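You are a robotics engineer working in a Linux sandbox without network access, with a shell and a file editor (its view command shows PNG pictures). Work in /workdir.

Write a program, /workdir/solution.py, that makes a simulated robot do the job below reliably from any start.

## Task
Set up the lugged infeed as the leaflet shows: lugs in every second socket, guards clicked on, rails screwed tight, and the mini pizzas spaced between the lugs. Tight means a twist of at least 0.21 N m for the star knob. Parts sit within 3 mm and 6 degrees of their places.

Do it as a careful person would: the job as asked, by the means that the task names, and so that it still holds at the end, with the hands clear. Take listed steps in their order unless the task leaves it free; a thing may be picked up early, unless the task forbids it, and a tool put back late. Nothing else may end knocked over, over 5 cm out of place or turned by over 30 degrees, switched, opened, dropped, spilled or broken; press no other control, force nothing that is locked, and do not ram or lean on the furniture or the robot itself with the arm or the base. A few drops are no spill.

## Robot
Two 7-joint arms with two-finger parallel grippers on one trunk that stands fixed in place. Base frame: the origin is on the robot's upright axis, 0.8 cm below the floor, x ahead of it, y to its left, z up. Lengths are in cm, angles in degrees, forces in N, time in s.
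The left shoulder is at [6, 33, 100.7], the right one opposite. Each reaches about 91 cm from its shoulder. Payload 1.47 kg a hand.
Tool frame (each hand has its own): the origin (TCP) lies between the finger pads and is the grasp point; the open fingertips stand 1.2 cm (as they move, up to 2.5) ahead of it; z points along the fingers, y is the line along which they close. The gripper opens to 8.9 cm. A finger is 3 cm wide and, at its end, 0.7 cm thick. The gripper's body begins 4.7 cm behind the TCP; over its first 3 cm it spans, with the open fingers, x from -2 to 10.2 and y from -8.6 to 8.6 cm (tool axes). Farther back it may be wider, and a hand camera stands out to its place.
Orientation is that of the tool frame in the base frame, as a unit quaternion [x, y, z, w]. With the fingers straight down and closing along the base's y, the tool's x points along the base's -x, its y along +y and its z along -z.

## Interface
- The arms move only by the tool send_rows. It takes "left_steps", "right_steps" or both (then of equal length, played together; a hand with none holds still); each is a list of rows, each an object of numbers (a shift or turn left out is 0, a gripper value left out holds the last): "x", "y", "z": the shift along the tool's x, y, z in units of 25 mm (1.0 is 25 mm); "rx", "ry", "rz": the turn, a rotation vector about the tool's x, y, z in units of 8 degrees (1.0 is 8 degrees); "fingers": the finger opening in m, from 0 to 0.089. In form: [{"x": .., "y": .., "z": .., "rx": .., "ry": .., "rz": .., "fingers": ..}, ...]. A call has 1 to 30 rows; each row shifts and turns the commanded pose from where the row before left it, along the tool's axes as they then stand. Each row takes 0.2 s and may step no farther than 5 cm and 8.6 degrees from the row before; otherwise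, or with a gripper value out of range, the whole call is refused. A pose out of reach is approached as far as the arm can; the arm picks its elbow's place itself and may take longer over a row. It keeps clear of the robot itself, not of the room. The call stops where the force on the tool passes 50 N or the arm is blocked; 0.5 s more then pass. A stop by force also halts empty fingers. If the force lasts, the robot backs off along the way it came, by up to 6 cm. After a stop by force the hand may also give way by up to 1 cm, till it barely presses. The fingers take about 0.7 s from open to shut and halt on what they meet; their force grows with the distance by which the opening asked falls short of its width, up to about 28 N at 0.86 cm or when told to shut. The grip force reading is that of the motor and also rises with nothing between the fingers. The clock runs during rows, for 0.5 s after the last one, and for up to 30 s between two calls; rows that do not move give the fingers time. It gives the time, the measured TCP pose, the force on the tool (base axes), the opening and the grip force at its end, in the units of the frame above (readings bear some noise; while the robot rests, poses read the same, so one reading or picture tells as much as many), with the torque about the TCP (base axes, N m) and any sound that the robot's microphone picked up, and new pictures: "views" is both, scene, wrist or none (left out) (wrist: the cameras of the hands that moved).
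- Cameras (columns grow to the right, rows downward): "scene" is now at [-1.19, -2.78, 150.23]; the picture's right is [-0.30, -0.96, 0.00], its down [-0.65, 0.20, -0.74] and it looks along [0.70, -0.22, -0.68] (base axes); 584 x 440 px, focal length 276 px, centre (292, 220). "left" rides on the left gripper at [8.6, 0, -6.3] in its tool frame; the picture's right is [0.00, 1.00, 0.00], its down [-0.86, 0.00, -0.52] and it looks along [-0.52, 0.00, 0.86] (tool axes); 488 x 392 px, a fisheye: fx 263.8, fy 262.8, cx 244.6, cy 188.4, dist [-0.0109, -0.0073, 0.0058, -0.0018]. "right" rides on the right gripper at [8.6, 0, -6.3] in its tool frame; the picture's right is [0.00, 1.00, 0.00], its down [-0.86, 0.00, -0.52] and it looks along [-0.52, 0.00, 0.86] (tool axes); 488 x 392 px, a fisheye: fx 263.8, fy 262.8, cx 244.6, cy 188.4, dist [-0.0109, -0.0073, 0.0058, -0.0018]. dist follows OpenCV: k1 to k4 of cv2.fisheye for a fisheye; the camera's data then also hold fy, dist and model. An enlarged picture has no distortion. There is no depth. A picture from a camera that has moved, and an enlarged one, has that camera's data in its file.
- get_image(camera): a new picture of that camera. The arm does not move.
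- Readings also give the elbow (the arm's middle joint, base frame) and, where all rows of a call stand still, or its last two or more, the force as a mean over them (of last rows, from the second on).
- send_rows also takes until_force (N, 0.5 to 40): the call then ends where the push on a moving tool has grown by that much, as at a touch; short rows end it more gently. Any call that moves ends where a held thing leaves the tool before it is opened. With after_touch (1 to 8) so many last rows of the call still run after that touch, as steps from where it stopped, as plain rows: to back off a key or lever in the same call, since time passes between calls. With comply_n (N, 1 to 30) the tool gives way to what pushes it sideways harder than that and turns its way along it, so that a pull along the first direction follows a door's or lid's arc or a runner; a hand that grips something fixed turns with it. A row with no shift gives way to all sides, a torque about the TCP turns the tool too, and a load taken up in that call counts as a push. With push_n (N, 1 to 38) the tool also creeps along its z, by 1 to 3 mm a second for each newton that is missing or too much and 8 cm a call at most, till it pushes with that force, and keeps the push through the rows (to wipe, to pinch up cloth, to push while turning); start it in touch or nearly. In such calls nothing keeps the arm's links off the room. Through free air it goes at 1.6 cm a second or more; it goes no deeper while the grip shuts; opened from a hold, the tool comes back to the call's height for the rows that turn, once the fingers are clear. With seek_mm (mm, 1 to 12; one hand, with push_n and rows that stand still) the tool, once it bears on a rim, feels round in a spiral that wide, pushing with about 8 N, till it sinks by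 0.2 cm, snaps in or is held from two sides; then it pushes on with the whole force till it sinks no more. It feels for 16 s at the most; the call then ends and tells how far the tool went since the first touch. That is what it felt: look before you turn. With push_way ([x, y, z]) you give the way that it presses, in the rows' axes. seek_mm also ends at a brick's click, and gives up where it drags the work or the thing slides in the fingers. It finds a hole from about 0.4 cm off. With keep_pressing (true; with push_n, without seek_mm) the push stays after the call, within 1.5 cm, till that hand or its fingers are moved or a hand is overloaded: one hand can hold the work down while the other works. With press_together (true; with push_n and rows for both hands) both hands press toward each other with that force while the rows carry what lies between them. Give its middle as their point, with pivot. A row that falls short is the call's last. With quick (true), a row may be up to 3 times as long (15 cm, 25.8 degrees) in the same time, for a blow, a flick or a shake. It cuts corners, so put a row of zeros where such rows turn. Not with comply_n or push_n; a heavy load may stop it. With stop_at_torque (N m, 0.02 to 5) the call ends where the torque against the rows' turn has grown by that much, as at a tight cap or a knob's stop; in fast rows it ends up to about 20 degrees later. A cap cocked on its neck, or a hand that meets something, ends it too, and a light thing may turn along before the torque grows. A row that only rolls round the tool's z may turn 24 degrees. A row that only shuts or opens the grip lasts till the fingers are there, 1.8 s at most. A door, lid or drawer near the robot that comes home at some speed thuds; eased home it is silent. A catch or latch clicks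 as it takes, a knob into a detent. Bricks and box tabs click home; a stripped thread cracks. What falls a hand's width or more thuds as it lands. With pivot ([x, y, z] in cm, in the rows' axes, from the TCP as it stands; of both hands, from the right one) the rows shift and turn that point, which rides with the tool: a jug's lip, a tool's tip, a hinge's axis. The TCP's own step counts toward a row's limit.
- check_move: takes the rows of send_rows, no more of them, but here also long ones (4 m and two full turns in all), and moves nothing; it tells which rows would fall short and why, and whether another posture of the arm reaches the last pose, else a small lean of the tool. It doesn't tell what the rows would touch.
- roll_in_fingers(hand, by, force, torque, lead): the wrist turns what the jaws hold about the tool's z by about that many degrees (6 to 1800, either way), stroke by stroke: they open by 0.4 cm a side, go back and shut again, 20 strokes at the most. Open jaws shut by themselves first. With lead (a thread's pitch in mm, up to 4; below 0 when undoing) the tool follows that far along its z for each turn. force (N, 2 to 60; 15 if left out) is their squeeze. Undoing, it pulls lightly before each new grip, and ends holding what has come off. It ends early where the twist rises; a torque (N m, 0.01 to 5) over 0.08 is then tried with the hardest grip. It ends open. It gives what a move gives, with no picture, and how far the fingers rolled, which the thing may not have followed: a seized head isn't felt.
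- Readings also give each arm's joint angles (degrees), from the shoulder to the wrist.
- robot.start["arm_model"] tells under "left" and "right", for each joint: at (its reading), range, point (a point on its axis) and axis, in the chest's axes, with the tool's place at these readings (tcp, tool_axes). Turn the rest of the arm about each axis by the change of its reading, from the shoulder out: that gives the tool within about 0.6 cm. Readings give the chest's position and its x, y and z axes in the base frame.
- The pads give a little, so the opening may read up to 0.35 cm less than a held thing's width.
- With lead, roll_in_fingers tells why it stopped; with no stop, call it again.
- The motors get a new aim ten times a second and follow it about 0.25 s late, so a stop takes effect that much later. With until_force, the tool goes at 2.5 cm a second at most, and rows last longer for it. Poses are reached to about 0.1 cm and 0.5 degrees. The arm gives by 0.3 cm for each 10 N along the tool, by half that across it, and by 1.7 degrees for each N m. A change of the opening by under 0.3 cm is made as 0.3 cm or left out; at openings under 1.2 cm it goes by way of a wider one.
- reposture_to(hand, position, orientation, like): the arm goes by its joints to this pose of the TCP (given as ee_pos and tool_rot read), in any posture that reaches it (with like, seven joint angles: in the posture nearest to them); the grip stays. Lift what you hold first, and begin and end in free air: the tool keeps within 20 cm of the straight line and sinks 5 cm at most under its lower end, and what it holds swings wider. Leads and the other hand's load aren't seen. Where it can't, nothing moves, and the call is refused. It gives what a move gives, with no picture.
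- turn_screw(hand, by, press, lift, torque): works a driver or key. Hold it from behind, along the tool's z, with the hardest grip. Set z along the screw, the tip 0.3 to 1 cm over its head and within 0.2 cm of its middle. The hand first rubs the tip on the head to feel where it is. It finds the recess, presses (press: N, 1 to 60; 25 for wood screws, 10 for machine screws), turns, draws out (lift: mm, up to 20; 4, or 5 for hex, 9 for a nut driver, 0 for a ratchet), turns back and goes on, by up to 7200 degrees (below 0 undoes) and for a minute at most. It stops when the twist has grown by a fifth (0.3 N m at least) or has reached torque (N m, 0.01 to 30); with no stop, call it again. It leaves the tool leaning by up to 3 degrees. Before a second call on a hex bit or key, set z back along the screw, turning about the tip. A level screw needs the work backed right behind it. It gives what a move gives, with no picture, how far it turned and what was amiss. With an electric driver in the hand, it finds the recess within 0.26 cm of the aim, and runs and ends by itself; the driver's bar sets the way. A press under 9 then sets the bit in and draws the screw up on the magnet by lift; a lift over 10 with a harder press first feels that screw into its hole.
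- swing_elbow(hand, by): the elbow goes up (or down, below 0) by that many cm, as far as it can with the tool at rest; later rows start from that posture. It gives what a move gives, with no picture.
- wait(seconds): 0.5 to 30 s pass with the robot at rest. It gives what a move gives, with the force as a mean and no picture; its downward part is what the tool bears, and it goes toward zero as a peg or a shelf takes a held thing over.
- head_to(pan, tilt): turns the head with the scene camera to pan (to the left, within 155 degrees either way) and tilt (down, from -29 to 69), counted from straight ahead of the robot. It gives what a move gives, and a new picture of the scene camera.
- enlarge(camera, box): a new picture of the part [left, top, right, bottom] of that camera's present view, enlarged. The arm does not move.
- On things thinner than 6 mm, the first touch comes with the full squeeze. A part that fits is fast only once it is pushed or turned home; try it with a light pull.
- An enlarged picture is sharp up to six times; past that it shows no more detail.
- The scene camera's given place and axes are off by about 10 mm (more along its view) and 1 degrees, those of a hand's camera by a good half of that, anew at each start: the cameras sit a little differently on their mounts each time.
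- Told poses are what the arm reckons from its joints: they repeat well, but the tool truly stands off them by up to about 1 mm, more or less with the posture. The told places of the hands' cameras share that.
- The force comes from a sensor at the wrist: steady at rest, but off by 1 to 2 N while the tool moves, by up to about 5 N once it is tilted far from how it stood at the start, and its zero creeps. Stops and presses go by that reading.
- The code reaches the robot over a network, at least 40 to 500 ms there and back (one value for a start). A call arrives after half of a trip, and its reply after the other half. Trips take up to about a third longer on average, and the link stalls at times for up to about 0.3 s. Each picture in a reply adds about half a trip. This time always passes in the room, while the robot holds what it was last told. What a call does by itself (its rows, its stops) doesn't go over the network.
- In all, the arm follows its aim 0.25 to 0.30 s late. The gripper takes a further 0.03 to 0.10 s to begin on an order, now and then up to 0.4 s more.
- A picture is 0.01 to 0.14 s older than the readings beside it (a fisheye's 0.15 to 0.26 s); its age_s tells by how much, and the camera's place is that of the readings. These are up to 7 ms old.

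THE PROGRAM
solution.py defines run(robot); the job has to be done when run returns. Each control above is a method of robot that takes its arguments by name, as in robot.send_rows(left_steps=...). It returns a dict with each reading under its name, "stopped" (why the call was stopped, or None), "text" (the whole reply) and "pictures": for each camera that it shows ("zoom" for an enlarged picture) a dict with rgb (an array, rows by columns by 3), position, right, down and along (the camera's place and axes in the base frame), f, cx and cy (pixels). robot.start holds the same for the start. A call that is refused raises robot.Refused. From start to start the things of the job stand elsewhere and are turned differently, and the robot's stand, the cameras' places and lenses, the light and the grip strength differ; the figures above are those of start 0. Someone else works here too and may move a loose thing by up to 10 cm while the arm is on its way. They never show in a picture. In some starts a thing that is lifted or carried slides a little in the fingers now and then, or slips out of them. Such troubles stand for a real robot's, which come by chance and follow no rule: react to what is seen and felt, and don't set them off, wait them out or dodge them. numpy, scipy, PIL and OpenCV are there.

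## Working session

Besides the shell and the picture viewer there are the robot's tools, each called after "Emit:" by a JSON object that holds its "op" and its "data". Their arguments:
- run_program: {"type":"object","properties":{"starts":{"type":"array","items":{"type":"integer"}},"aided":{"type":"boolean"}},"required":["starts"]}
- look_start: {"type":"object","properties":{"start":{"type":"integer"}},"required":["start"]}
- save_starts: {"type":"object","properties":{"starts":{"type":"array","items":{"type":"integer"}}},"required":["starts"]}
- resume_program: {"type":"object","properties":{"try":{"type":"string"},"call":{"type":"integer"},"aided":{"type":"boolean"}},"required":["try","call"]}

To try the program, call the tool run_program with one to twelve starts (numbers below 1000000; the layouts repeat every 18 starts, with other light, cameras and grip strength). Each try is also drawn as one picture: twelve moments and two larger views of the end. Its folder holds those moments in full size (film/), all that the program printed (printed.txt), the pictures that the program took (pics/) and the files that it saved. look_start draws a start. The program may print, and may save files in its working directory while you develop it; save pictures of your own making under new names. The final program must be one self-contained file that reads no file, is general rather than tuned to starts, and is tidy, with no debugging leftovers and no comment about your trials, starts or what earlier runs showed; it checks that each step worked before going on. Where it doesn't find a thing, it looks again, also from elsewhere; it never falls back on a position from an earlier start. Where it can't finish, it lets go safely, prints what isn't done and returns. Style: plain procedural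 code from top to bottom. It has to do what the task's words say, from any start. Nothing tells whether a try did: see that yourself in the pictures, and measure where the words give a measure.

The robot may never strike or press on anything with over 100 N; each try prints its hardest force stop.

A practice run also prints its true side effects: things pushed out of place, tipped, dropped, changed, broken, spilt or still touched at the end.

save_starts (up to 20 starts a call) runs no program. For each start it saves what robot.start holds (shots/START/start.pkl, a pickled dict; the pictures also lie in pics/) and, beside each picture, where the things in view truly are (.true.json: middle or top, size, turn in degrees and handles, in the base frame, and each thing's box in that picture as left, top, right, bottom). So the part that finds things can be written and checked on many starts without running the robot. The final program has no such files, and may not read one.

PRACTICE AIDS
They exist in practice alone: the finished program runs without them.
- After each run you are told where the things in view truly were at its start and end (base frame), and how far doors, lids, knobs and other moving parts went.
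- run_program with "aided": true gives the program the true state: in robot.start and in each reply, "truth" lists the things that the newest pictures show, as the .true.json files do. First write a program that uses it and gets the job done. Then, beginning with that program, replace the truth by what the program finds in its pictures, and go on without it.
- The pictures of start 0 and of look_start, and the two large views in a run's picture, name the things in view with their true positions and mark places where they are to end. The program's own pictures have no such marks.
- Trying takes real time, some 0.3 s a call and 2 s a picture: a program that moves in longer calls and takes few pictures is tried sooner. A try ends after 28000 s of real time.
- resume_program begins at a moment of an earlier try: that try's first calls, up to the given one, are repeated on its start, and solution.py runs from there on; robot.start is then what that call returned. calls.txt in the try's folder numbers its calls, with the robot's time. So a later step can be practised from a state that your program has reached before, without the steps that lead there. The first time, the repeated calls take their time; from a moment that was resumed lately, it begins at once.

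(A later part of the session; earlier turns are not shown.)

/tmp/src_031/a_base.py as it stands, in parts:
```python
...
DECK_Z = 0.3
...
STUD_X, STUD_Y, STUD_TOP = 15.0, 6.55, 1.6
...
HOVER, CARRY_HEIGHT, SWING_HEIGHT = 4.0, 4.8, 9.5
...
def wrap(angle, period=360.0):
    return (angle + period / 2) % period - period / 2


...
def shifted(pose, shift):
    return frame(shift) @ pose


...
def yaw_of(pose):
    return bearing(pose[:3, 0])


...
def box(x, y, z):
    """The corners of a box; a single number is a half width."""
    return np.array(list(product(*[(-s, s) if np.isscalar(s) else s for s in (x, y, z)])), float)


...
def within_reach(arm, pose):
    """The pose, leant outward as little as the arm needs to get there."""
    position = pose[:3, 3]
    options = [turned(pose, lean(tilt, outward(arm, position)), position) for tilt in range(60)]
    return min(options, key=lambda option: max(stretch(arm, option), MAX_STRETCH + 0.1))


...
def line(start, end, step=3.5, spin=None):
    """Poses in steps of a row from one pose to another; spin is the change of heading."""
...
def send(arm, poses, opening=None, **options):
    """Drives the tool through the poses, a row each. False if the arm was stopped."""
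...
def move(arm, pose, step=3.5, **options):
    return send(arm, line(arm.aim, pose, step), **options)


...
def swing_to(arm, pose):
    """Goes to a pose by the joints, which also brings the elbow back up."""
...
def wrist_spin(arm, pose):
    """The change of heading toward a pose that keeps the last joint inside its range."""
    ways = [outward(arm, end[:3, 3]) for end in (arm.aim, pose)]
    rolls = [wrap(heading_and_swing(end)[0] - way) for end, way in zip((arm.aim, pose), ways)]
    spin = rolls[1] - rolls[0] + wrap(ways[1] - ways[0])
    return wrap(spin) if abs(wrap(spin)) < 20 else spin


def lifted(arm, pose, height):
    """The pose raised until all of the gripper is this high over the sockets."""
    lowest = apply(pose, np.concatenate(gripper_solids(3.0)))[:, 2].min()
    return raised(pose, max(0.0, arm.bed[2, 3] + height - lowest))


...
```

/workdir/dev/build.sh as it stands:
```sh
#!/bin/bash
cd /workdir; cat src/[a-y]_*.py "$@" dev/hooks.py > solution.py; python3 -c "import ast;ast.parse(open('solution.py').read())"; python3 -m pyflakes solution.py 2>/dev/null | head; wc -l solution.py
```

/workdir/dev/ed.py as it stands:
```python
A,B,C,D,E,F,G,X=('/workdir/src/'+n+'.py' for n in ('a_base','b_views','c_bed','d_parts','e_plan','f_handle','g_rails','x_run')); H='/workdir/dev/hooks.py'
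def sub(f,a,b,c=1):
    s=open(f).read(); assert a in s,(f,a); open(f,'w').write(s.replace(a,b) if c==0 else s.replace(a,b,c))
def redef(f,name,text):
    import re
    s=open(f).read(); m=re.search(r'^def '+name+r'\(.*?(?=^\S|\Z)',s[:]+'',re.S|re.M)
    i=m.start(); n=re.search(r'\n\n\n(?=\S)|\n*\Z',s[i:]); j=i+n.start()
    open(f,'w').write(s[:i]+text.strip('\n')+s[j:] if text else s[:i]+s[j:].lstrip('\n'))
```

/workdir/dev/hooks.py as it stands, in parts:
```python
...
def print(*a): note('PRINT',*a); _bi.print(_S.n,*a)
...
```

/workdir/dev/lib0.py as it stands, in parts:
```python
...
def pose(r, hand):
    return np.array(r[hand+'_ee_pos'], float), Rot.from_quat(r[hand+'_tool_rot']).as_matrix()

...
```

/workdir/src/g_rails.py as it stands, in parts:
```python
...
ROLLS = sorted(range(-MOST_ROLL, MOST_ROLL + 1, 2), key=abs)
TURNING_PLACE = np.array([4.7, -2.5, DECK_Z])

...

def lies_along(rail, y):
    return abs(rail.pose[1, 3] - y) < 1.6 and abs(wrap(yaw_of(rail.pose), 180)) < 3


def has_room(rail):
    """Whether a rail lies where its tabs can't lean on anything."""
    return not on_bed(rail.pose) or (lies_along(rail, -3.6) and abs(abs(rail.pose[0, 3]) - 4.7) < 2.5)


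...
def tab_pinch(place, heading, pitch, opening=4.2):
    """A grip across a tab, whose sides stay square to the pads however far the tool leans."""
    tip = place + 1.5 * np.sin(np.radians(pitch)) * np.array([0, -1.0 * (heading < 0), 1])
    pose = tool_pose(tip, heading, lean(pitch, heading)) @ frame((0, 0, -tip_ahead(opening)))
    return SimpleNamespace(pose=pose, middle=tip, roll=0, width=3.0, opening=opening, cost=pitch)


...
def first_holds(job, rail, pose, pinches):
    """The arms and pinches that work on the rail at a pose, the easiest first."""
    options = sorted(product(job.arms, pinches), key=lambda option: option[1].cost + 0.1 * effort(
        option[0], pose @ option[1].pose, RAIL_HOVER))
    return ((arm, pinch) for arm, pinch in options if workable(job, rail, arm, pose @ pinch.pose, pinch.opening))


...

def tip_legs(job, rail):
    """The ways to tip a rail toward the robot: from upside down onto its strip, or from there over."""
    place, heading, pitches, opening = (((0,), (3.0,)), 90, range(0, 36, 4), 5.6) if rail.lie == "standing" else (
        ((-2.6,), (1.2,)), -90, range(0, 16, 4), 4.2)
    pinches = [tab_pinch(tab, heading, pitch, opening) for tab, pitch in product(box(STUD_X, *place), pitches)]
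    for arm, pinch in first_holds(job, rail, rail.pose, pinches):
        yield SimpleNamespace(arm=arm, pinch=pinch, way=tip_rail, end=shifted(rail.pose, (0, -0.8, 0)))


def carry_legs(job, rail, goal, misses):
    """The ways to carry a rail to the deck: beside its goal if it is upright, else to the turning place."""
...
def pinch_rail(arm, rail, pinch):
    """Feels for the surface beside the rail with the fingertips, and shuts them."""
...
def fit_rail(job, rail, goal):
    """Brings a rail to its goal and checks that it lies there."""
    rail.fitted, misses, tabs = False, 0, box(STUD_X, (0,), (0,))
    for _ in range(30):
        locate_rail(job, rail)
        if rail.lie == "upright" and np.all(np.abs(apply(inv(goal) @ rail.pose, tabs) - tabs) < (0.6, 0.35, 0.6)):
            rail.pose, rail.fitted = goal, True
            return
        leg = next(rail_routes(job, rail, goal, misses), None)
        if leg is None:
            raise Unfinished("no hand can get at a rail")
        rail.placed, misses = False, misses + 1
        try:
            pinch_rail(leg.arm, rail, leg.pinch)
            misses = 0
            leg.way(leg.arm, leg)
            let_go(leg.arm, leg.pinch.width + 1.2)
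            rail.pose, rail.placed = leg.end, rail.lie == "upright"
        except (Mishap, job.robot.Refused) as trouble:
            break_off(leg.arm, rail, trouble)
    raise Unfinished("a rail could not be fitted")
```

Emit:
{"op": "run_program", "data": {"starts": [56,57,58,59], "aided": true}}

```text
start 56: the program ran to its end; ended at 931 s after 555 calls; force stops 0; side effects: none; picture: runs/033_start56/film.png
truly, at the start (base frame, cm): pusher lug middle [57.7, 41.1, 76.8], turned -87.0 degrees; pusher lug middle [58.0, 36.1, 76.8], turned -87.0 degrees; pusher lug middle [62.2, 41.3, 76.8], turned -87.0 degrees; pusher lug middle [62.5, 36.3, 76.8], turned -87.0 degrees; pusher lug middle [66.7, 41.6, 76.8], turned -87.0 degrees; pusher lug middle [67.0, 36.6, 76.8], turned -87.0 degrees; guide rail middle [81.5, 28.3, 74.7], turned -78.0 degrees; guide rail middle [88.1, -20.6, 74.7], turned -88.0 degrees; pepperoni mini pizza middle [61.6, -42.8, 75.6], turned -90.0 degrees; spinach mini pizza middle [77.6, -50.8, 75.6], turned -40.0 degrees; pepperoni mini pizza middle [61.6, -50.8, 75.6], turned 10.0 degrees; spinach mini pizza middle [69.6, -42.8, 75.6], turned 60.0 degrees; pepperoni mini pizza middle [77.6, -42.8, 75.6], turned 110.0 degrees; sprocket guard middle [55.0, 17.1, 74.9], turned -70.0 degrees; sprocket guard middle [57.5, -15.2, 74.9], turned -84.0 degrees; star knob middle [51.7, 26.8, 75.2], turned -160.0 degrees
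truly, at the end (base frame, cm): pusher lug middle [67.2, 24.6, 79.5], turned -87.0 degrees; pusher lug middle [68.8, -5.4, 79.5], turned -86.0 degrees; pusher lug middle [67.7, 14.6, 79.5], turned -87.0 degrees; pusher lug middle [69.4, -15.4, 79.5], turned -87.0 degrees; pusher lug middle [68.3, 4.6, 79.5], turned -87.0 degrees; pusher lug middle [69.9, -25.3, 79.5], turned -87.0 degrees; guide rail middle [62.8, -0.6, 79.7], turned -87.0 degrees; guide rail middle [74.1, 0.0, 79.7], turned 93.0 degrees; pepperoni mini pizza middle [61.6, -42.8, 75.6], turned -90.0 degrees; spinach mini pizza middle [77.6, -50.8, 75.6], turned -40.0 degrees; pepperoni mini pizza middle [61.6, -50.8, 75.6], turned 10.0 degrees; spinach mini pizza middle [69.6, -42.8, 75.6], turned 60.0 degrees; pepperoni mini pizza middle [77.6, -42.8, 75.6], turned 110.0 degrees; sprocket guard middle [67.0, 28.5, 79.9], turned -87.0 degrees; sprocket guard middle [70.1, -29.3, 79.9], turned 93.0 degrees; star knob middle [51.7, 26.8, 75.2], turned -160.0 degrees
378 Trying again, since the part is not in the fingers.
480 Trying again, since the part is not in the fingers.
550 The infeed is set up.

start 57: the program ran to its end; ended at 1034 s after 617 calls; force stops 0; side effects: none; picture: runs/033_start57/film.png
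truly, at the start (base frame, cm): pusher lug middle [63.4, 30.7, 77.1], turned -96.0 degrees; pusher lug middle [62.8, 25.7, 77.1], turned -96.0 degrees; pusher lug middle [67.9, 30.2, 77.1], turned -96.0 degrees; pusher lug middle [67.3, 25.2, 77.1], turned -96.0 degrees; pusher lug middle [72.3, 29.7, 77.1], turned -96.0 degrees; pusher lug middle [71.8, 24.7, 77.1], turned -96.0 degrees; guide rail middle [86.8, 9.8, 74.9], turned -91.0 degrees; guide rail middle [79.7, -41.2, 74.9], turned -103.0 degrees; pepperoni mini pizza middle [50.5, -50.2, 75.8], turned -35.0 degrees; spinach mini pizza middle [66.4, -61.6, 75.8], turned -46.0 degrees; pepperoni mini pizza middle [50.5, -60.0, 75.8], turned 4.0 degrees; spinach mini pizza middle [59.2, -52.8, 75.8], turned 54.0 degrees; pepperoni mini pizza middle [67.2, -53.6, 75.8], turned 104.0 degrees; sprocket guard middle [54.3, 8.6, 75.2], turned -117.0 degrees; sprocket guard middle [52.1, -23.0, 75.2], turned -16.0 degrees; star knob middle [56.9, 20.2, 75.5], turned 141.0 degrees
truly, at the end (base frame, cm): pusher lug middle [68.8, 2.9, 79.8], turned -96.0 degrees; pusher lug middle [66.5, -17.0, 79.8], turned -96.0 degrees; pusher lug middle [67.6, -7.0, 79.8], turned -96.0 degrees; pusher lug middle [65.4, -26.9, 79.8], turned -96.0 degrees; pusher lug middle [69.9, 12.9, 79.8], turned -96.0 degrees; pusher lug middle [64.3, -36.9, 79.8], turned -96.0 degrees; guide rail middle [61.5, -11.4, 79.9], turned -97.0 degrees; guide rail middle [72.6, -12.6, 79.9], turned 83.0 degrees; pepperoni mini pizza middle [50.5, -50.2, 75.8], turned -35.0 degrees; spinach mini pizza middle [66.4, -61.6, 75.8], turned -46.0 degrees; pepperoni mini pizza middle [50.5, -60.0, 75.8], turned 4.0 degrees; spinach mini pizza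 middle [59.2, -52.8, 75.8], turned 54.0 degrees; pepperoni mini pizza middle [67.2, -53.6, 75.8], turned 104.0 degrees; sprocket guard middle [70.3, 16.7, 80.2], turned -96.0 degrees; sprocket guard middle [63.8, -40.7, 80.2], turned -96.0 degrees; star knob middle [56.9, 20.2, 75.5], turned 141.0 degrees
213 Trying again, since the part is not in the fingers.
408 Trying again, since the part is not in the fingers.
429 Trying again, since the part is not in the fingers.
450 Trying again, since the part is not in the fingers.
612 The infeed is set up.

start 58: the program ran to its end; ended at 1548 s after 809 calls; force stops 0; side effects: none; picture: runs/033_start58/film.png
truly, at the start (base frame, cm): pusher lug middle [59.4, 37.9, 76.6], turned -90.0 degrees; pusher lug middle [59.4, 32.9, 76.6], turned -90.0 degrees; pusher lug middle [63.9, 37.9, 76.6], turned -90.0 degrees; pusher lug middle [63.9, 32.9, 76.6], turned -90.0 degrees; pusher lug middle [68.4, 37.9, 76.6], turned -90.0 degrees; pusher lug middle [68.4, 32.9, 76.6], turned -90.0 degrees; guide rail middle [87.4, 21.5, 74.4], turned -90.0 degrees; guide rail middle [85.6, -30.0, 74.4], turned -86.0 degrees; pepperoni mini pizza middle [54.4, -39.5, 75.3], turned 128.0 degrees; spinach mini pizza middle [70.6, -52.2, 75.3], turned -53.0 degrees; pepperoni mini pizza middle [55.0, -48.6, 75.3], turned -3.0 degrees; spinach mini pizza middle [63.3, -42.1, 75.3], turned 173.0 degrees; pepperoni mini pizza middle [72.4, -44.4, 75.3], turned 97.0 degrees; sprocket guard middle [55.3, 13.5, 74.7], turned -76.0 degrees; sprocket guard middle [52.4, -26.0, 74.7], turned -98.0 degrees; star knob middle [53.7, 6.7, 75.0], turned 35.0 degrees
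truly, at the end (base frame, cm): pusher lug middle [67.9, 20.8, 79.3], turned -90.0 degrees; pusher lug middle [67.8, -9.1, 79.3], turned -90.0 degrees; pusher lug middle [67.9, 10.9, 79.3], turned -90.0 degrees; pusher lug middle [67.9, -19.1, 79.3], turned -90.0 degrees; pusher lug middle [67.8, 0.8, 79.3], turned -90.0 degrees; pusher lug middle [67.8, -29.1, 79.3], turned -90.0 degrees; guide rail middle [62.2, -4.2, 79.4], turned -90.0 degrees; guide rail middle [73.4, -4.1, 79.4], turned 90.0 degrees; pepperoni mini pizza middle [54.4, -39.5, 75.3], turned 128.0 degrees; spinach mini pizza middle [70.6, -52.2, 75.3], turned -53.0 degrees; pepperoni mini pizza middle [55.0, -48.6, 75.3], turned -3.0 degrees; spinach mini pizza middle [63.3, -42.1, 75.3], turned 173.0 degrees; pepperoni mini pizza middle [72.4, -44.4, 75.3], turned 97.0 degrees; sprocket guard middle [67.9, 24.8, 79.7], turned -90.0 degrees; sprocket guard middle [67.9, -33.0, 79.7], turned 90.0 degrees; star knob middle [53.7, 6.7, 75.0], turned 35.0 degrees
370 Trying again, since the part is not in the fingers.
468 Trying again, since the part is not in the fingers.
491 Trying again, since the part is not in the fingers.
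722 Trying again, since it found no way there; nothing moved.
804 The infeed is set up.

start 59: the program ran to its end; ended at 947 s after 505 calls; force stops 0; side effects: none; picture: runs/033_start59/film.png
truly, at the start (base frame, cm): pusher lug middle [56.7, 48.0, 76.5], turned -88.0 degrees; pusher lug middle [56.9, 43.0, 76.5], turned -88.0 degrees; pusher lug middle [61.2, 48.2, 76.5], turned -88.0 degrees; pusher lug middle [61.4, 43.2, 76.5], turned -88.0 degrees; pusher lug middle [65.7, 48.3, 76.5], turned -88.0 degrees; pusher lug middle [65.9, 43.3, 76.5], turned -88.0 degrees; guide rail middle [80.8, 32.9, 74.3], turned -81.0 degrees; guide rail middle [82.1, -19.4, 74.3], turned -88.0 degrees; pepperoni mini pizza middle [56.8, -33.4, 75.2], turned -102.0 degrees; spinach mini pizza middle [70.8, -44.4, 75.2], turned -52.0 degrees; pepperoni mini pizza middle [55.2, -41.2, 75.2], turned -2.0 degrees; spinach mini pizza middle [64.6, -35.0, 75.2], turned 48.0 degrees; pepperoni mini pizza middle [72.5, -36.6, 75.2], turned 98.0 degrees; sprocket guard middle [52.1, 21.5, 74.6], turned -59.0 degrees; sprocket guard middle [52.7, -11.3, 74.6], turned -45.0 degrees; star knob middle [55.0, 2.3, 74.9], turned -67.0 degrees
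truly, at the end (base frame, cm): pusher lug middle [65.8, 31.3, 79.2], turned -88.0 degrees; pusher lug middle [66.7, 1.3, 79.2], turned -88.0 degrees; pusher lug middle [66.1, 21.3, 79.2], turned -88.0 degrees; pusher lug middle [67.0, -8.7, 79.2], turned -88.0 degrees; pusher lug middle [66.4, 11.3, 79.2], turned -88.0 degrees; pusher lug middle [67.3, -18.6, 79.2], turned -88.0 degrees; guide rail middle [72.2, 6.5, 79.3], turned 92.0 degrees; guide rail middle [60.9, 6.2, 79.3], turned -88.0 degrees; pepperoni mini pizza middle [56.8, -33.4, 75.2], turned -102.0 degrees; spinach mini pizza middle [70.8, -44.4, 75.2], turned -52.0 degrees; pepperoni mini pizza middle [55.3, -41.2, 75.1], turned -1.0 degrees; spinach mini pizza middle [64.6, -35.0, 75.2], turned 48.0 degrees; pepperoni mini pizza middle [72.4, -36.6, 75.2], turned 98.0 degrees; sprocket guard middle [65.6, 35.2, 79.6], turned 92.0 degrees; sprocket guard middle [67.4, -22.6, 79.6], turned 92.0 degrees; star knob middle [55.0, 2.3, 74.9], turned -67.0 degrees
410 Trying again, since the part is not in the fingers.
500 The infeed is set up.
```

```bash
cd /workdir; dev/RL $(cd runs; ls -d 033*)
```

```text
== 033_start56 
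FIT g.84 g.99 g.96 q.98 [345 ok] DRAGr g.96 q.99 [363 ok] CARRYr < the part is not in the fingers.>
   g.98 g.96 q.99 [390 None 9.7,3.0 y-0 | 9.8,5.3,1.1 y180 t0] CARRYrx2.4 g.97 g.97 q.99 [416 ok] CARRYlx-2.4 g.96 q.99 [435 ok] SEATl g.97 q.99 [459 ok] 
FIT g.79 g.99 g.97 q.99 [469 ok] CARRYl < the part is not in the fingers.>
   g.81 g.99 g.97 q.99 [491 ok] CARRYl g.97 q.99 [512 ok] SEATl g.96 q.99 [547 ok] 
FIT g.97 q.99 [550 ok] < The infeed is set up.>
   
  lugx6 0.05/0 guardx2 0.07/0 railx2 0.19/0 knobx1 16.67/0 pizzax5 31.76/0

== 033_start57 
FIT g.85 g.99 g.97 q1.0 [388 ok] CARRYr < the part is not in the fingers.>
   g.97 g.98 q.99 [418 None 10.1,1.7 y-0 | 10.0,4.1,2.2 y180 t3] CARRYrx-2.4 < the part is not in the fingers.>
   g.99 g.97 q.99 [439 ok] CARRYrx1.8 < the part is not in the fingers.>
   g.99 g.97 q.99 [460 None 7.9,3.3 y3 | 7.8,5.5,1.0 y182 t0] CARRYrx2.4 g.97 g.97 q.99 [485 ok] CARRYrx-2.4 g.97 q.99 [504 ok] SEATr g.97 q.99 [527 ok] 
FIT g.81 g.99 g.97 q1.0 [537 ok] DRAGl g.97 q.99 [554 ok] CARRYl g.96 q.99 [577 ok] SEATr g.97 q.99 [609 ok] 
FIT g.97 q.99 [612 ok] < The infeed is set up.>
   
  lugx6 0.06/0 guardx2 0.05/0 railx2 0.08/0 knobx1 18.25/0 pizzax5 31.86/0

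== 033_start58 
FIT g.81 g.99 g.97 q.99 [338 ok] DRAGr g.97 q.99 [355 ok] CARRYr < the part is not in the fingers.>
   g.64 g.00 q.0 [382 standing 7.0,3.0 y1 | 9.9,3.0,2.8 y181 t90] CARRYrx2.4 g.89 g.00 q.0 [411 standing -1.7,-2.6 y0 | -1.7,-2.6,2.8 y180 t90] CARRYlx2.4 g.90 g.01 q.0 [438 standing -4.7,-2.6 y0 | -4.6,-2.5,2.8 y180 t90] TIPl g.98 g.97 q.99 [457 upturned -4.9,-4.1 y-0 | -4.7,-6.0,0.9 y180 t180] CARRYlx2.4 < the part is not in the fingers.>
   g.94 g.97 q.99 [478 None -6.4,-3.4 y3 | -6.4,-5.2,0.9 y183 t180] CARRYrx-2.4 < the part is not in the fingers.>
   g.89 g.97 q.99 [501 None -0.7,-2.7 y2 | -0.6,-4.7,1.2 y183 t173] CARRYlx2.4 g.85 g.97 q.99 [529 upturned -4.9,-2.4 y0 | -4.7,-4.4,0.9 y180 t180] CARRYlx2.4 g.97 g.97 q.99 [563 upturned 4.5,-2.4 y-180 | 4.5,-0.6,0.9 y-0 t180] TIPr g.85 g.07 q.0 [582 standing 4.8,-4.1 y1 | 4.5,-4.0,2.8 y1 t90] TIPr g.71 g.96 q.99 [600 None 5.0,-5.4 y0 | 4.9,-7.3,0.9 y-0 t0] CARRYlx-2.4 g.82 g.97 q.99 [628 ok] CARRYrx-2.4 g.96 q1.0 [651 ok] SEATr g.97 q.99 [670 ok] 
FIT g.81 g.98 g.97 q.99 [681 ok] DRAGl g.96 q.94 [698 ok] CARRYl g.97 q.99 [718 ok] < it found no way there; nothing mo>
   g.98 g.96 q.99 [734 None -10.1,-4.4 y-0 | -9.9,-6.3,0.9 y-0 t0] CARRYlx-2.4 g.78 g.99 q.96 [759 upright 7.0,-2.7 y-0 | 5.0,-4.5,1.9 y-0 t5] SEATl g.97 q.99 [780 ok] SEATl g.97 q.99 [801 ok] 
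FIT g.97 q.99 [804 ok] < The infeed is set up.>
   
  lugx6 0.09/0 guardx2 0.10/0 railx2 0.11/0 knobx1 10.27/0 pizzax5 28.52/0

== 033_start59 
FIT g.80 g.98 g.97 q.99 [324 ok] CARRYl g.96 q.99 [349 ok] SEATl g.96 q.98 [368 ok] 
FIT g.82 g.99 g.97 q.99 [378 ok] DRAGr g.97 q.99 [396 ok] CARRYr < the part is not in the fingers.>
   g.64 g.89 g.00 q.0 [420 standing 26.4,17.5 y0 | 26.3,17.6,-2.2 y-1 t90] TIPr g.81 g.99 g.97 q.99 [439 ok] DRAGr g.97 q.99 [456 ok] CARRYr g.96 q.99 [475 ok] SEATl g.96 q.99 [497 ok] 
FIT g.96 q.99 [500 ok] < The infeed is set up.>
   
  lugx6 0.07/0 guardx2 0.08/0 railx2 0.09/0 knobx1 13.59/0 pizzax5 31.23/0
```

```bash
cd /workdir; awk '$1>=712 && $1<=724' runs/033_start58/log.txt | sed 's/  */ /g' | grep -v "now\|true\| q " | cut -c1-200; sed -n 719,722p runs/033_start58/calls.txt; grep -c REFUSED runs/0[23]*/log.txt | grep -v ":0" | tr '\n' ' '; python3 - <<'E'
exec(open('dev/ed.py').read())
sub(G,"np.array([4.7, -2.5, DECK_Z])","np.array([4.45, -2.5, DECK_Z])")
redef(G,'lies_along','''
def lies_along(rail, y):
    return abs(rail.pose[1, 3] - y) < 2 and abs(wrap(yaw_of(rail.pose), 180)) < 4
''')
sub(G,"(lies_along(rail, -3.6) and abs(abs(rail.pose[0, 3]) - 4.7) < 2.5)","(lies_along(rail, -4) and 2.2 < abs(rail.pose[0, 3]) < 7.8)")
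redef(G,'tip_legs','''
def tip_legs(job, rail):
    """The ways to tip a rail toward the robot: from upside down onto its strip, or from there over."""
    if rail.lie == "standing":
        styles = product(box(STUD_X, (0,), (3.2,)), [90], range(0, 36, 4), [5.6])
    else:
        styles = product(box(STUD_X, (-2.6,), (1.2,)), [-90], range(0, 16, 4), [3.9])
    for arm, pinch in first_holds(job, rail, rail.pose, [tab_pinch(*style) for style in styles]):
        yield SimpleNamespace(arm=arm, pinch=pinch, way=tip_rail, end=shifted(rail.pose, (0, -0.8, 0)))
''')
sub(G,'''        rail.placed, misses = False, misses + 1
        try:
            pinch_rail(leg.arm, rail, leg.pinch)
            misses = 0
''','''        try:
            misses += 1
            pinch_rail(leg.arm, rail, leg.pinch)
            rail.placed, misses = False, 0
''')
E
```

```text
 712 1368 lower left (63.46,5.91,81.88 y-90.0 t180.0) 4 0.80 -> -0.04 at(-9.96,-4.37,3.39 y-0.2 t179.8) F[-0.1 -0. -2.8] T[ 0.08 -0.04 -0.02] w1.26 g28.0 J[ 22 41 5 83 -4 56 -63]
 714 1370 let_go left 2.60 -> None at(-9.97,-4.41,7.40 y-0.2 t180.0) F[-0.5 -0.9 -1.3] T[ 0.15 -0.07 -0.02] w2.55 g0.0 J[ 21 38 5 81 -4 61 -63]
 717 1376 go left (58.43,6.05,94.43 y-0.0 t155.0) 8.90 -> None at(-10.15,-9.40,16.05 y90.0 t154.8) F[-0.5 -0.7 -1.5] T[ 0.2 -0.07 -0.06] w8.84 g0.0 J[ 43 11 -14 116 -18 33 43]
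 718 1376 greenest_line . . (67.89,-4.09,78.45 y-90.0 t0.0) (-10.00,-4.42,1.80 y0.0 t0.0) arr (12,3) -> (0.97,(-10.00,-4.18,1.80 y0.0 t0.0)) 
 718 1376 survey_rail . rail(-10.00,-4.42,0.30 y0.0 t0.0) -> True 
 718 1376 locate_rail upright
 718 1376 > pinch_rail right rail(-10.06,-4.41,0.30 y-0.2 t0.0) grasp(0.00,0.00,2.59 y180.0 t180.0) 
 722 1383 REFUSED reposture_to it found no way there; nothing moved
 722 1383 PRINT Trying again, since it found no way there; nothing moved.
 724 1386 let_go right 10.04 -> None at(68.09,-34.37,26.29 y35.2 t179.8) F[ 0.2 -0. -0.2] T[0.02 0.06 0.01] w8.84 g0.0 J[-48 0 -8 104 0 76 0]
719 1382.3 s reposture_to
720 1383.4 s send_rows
721 1384.8 s send_rows
722 1386.3 s send_rows
runs/025_start36/log.txt:3 runs/025_start43/log.txt:7 runs/033_start58/log.txt:2 
```

```bash
cd /workdir; python3 - <<'E'
exec(open('dev/ed.py').read())
redef(A,'swing_over','''
def swing_over(arm, pose):
    """Lifts the hand well clear of the work, and swings it to the same height over a pose."""
    move(arm, within_reach(arm, lifted(arm, arm.aim, SWING_HEIGHT)))
    over = within_reach(arm, lifted(arm, pose, SWING_HEIGHT))
    try:
        swing_to(arm, over)
    except arm.robot.Refused:
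        send(arm, line(arm.aim, over, spin=wrist_spin(arm, over)))
''')
import re,glob,collections
s=''.join(open(f).read() for f in sorted(glob.glob('src/[a-y]_*.py')))
c=collections.Counter(re.findall(r'[A-Za-z_]\w*',s))
print([n for n in set(re.findall(r'^def (\w+)',s,re.M))|set(re.findall(r'\b[A-Z][A-Z_]+\b',s)) if c[n]<2])
print(collections.Counter(min(len(l)//5*5,125) for l in s.splitlines() if len(l)>100))
E
dev/build.sh
```

```text
['INTER_LINEAR', 'MORPH_ELLIPSE', 'TM_CCORR', 'TCP']
Counter({100: 31, 105: 21, 110: 11, 115: 3})
2005 solution.py
```

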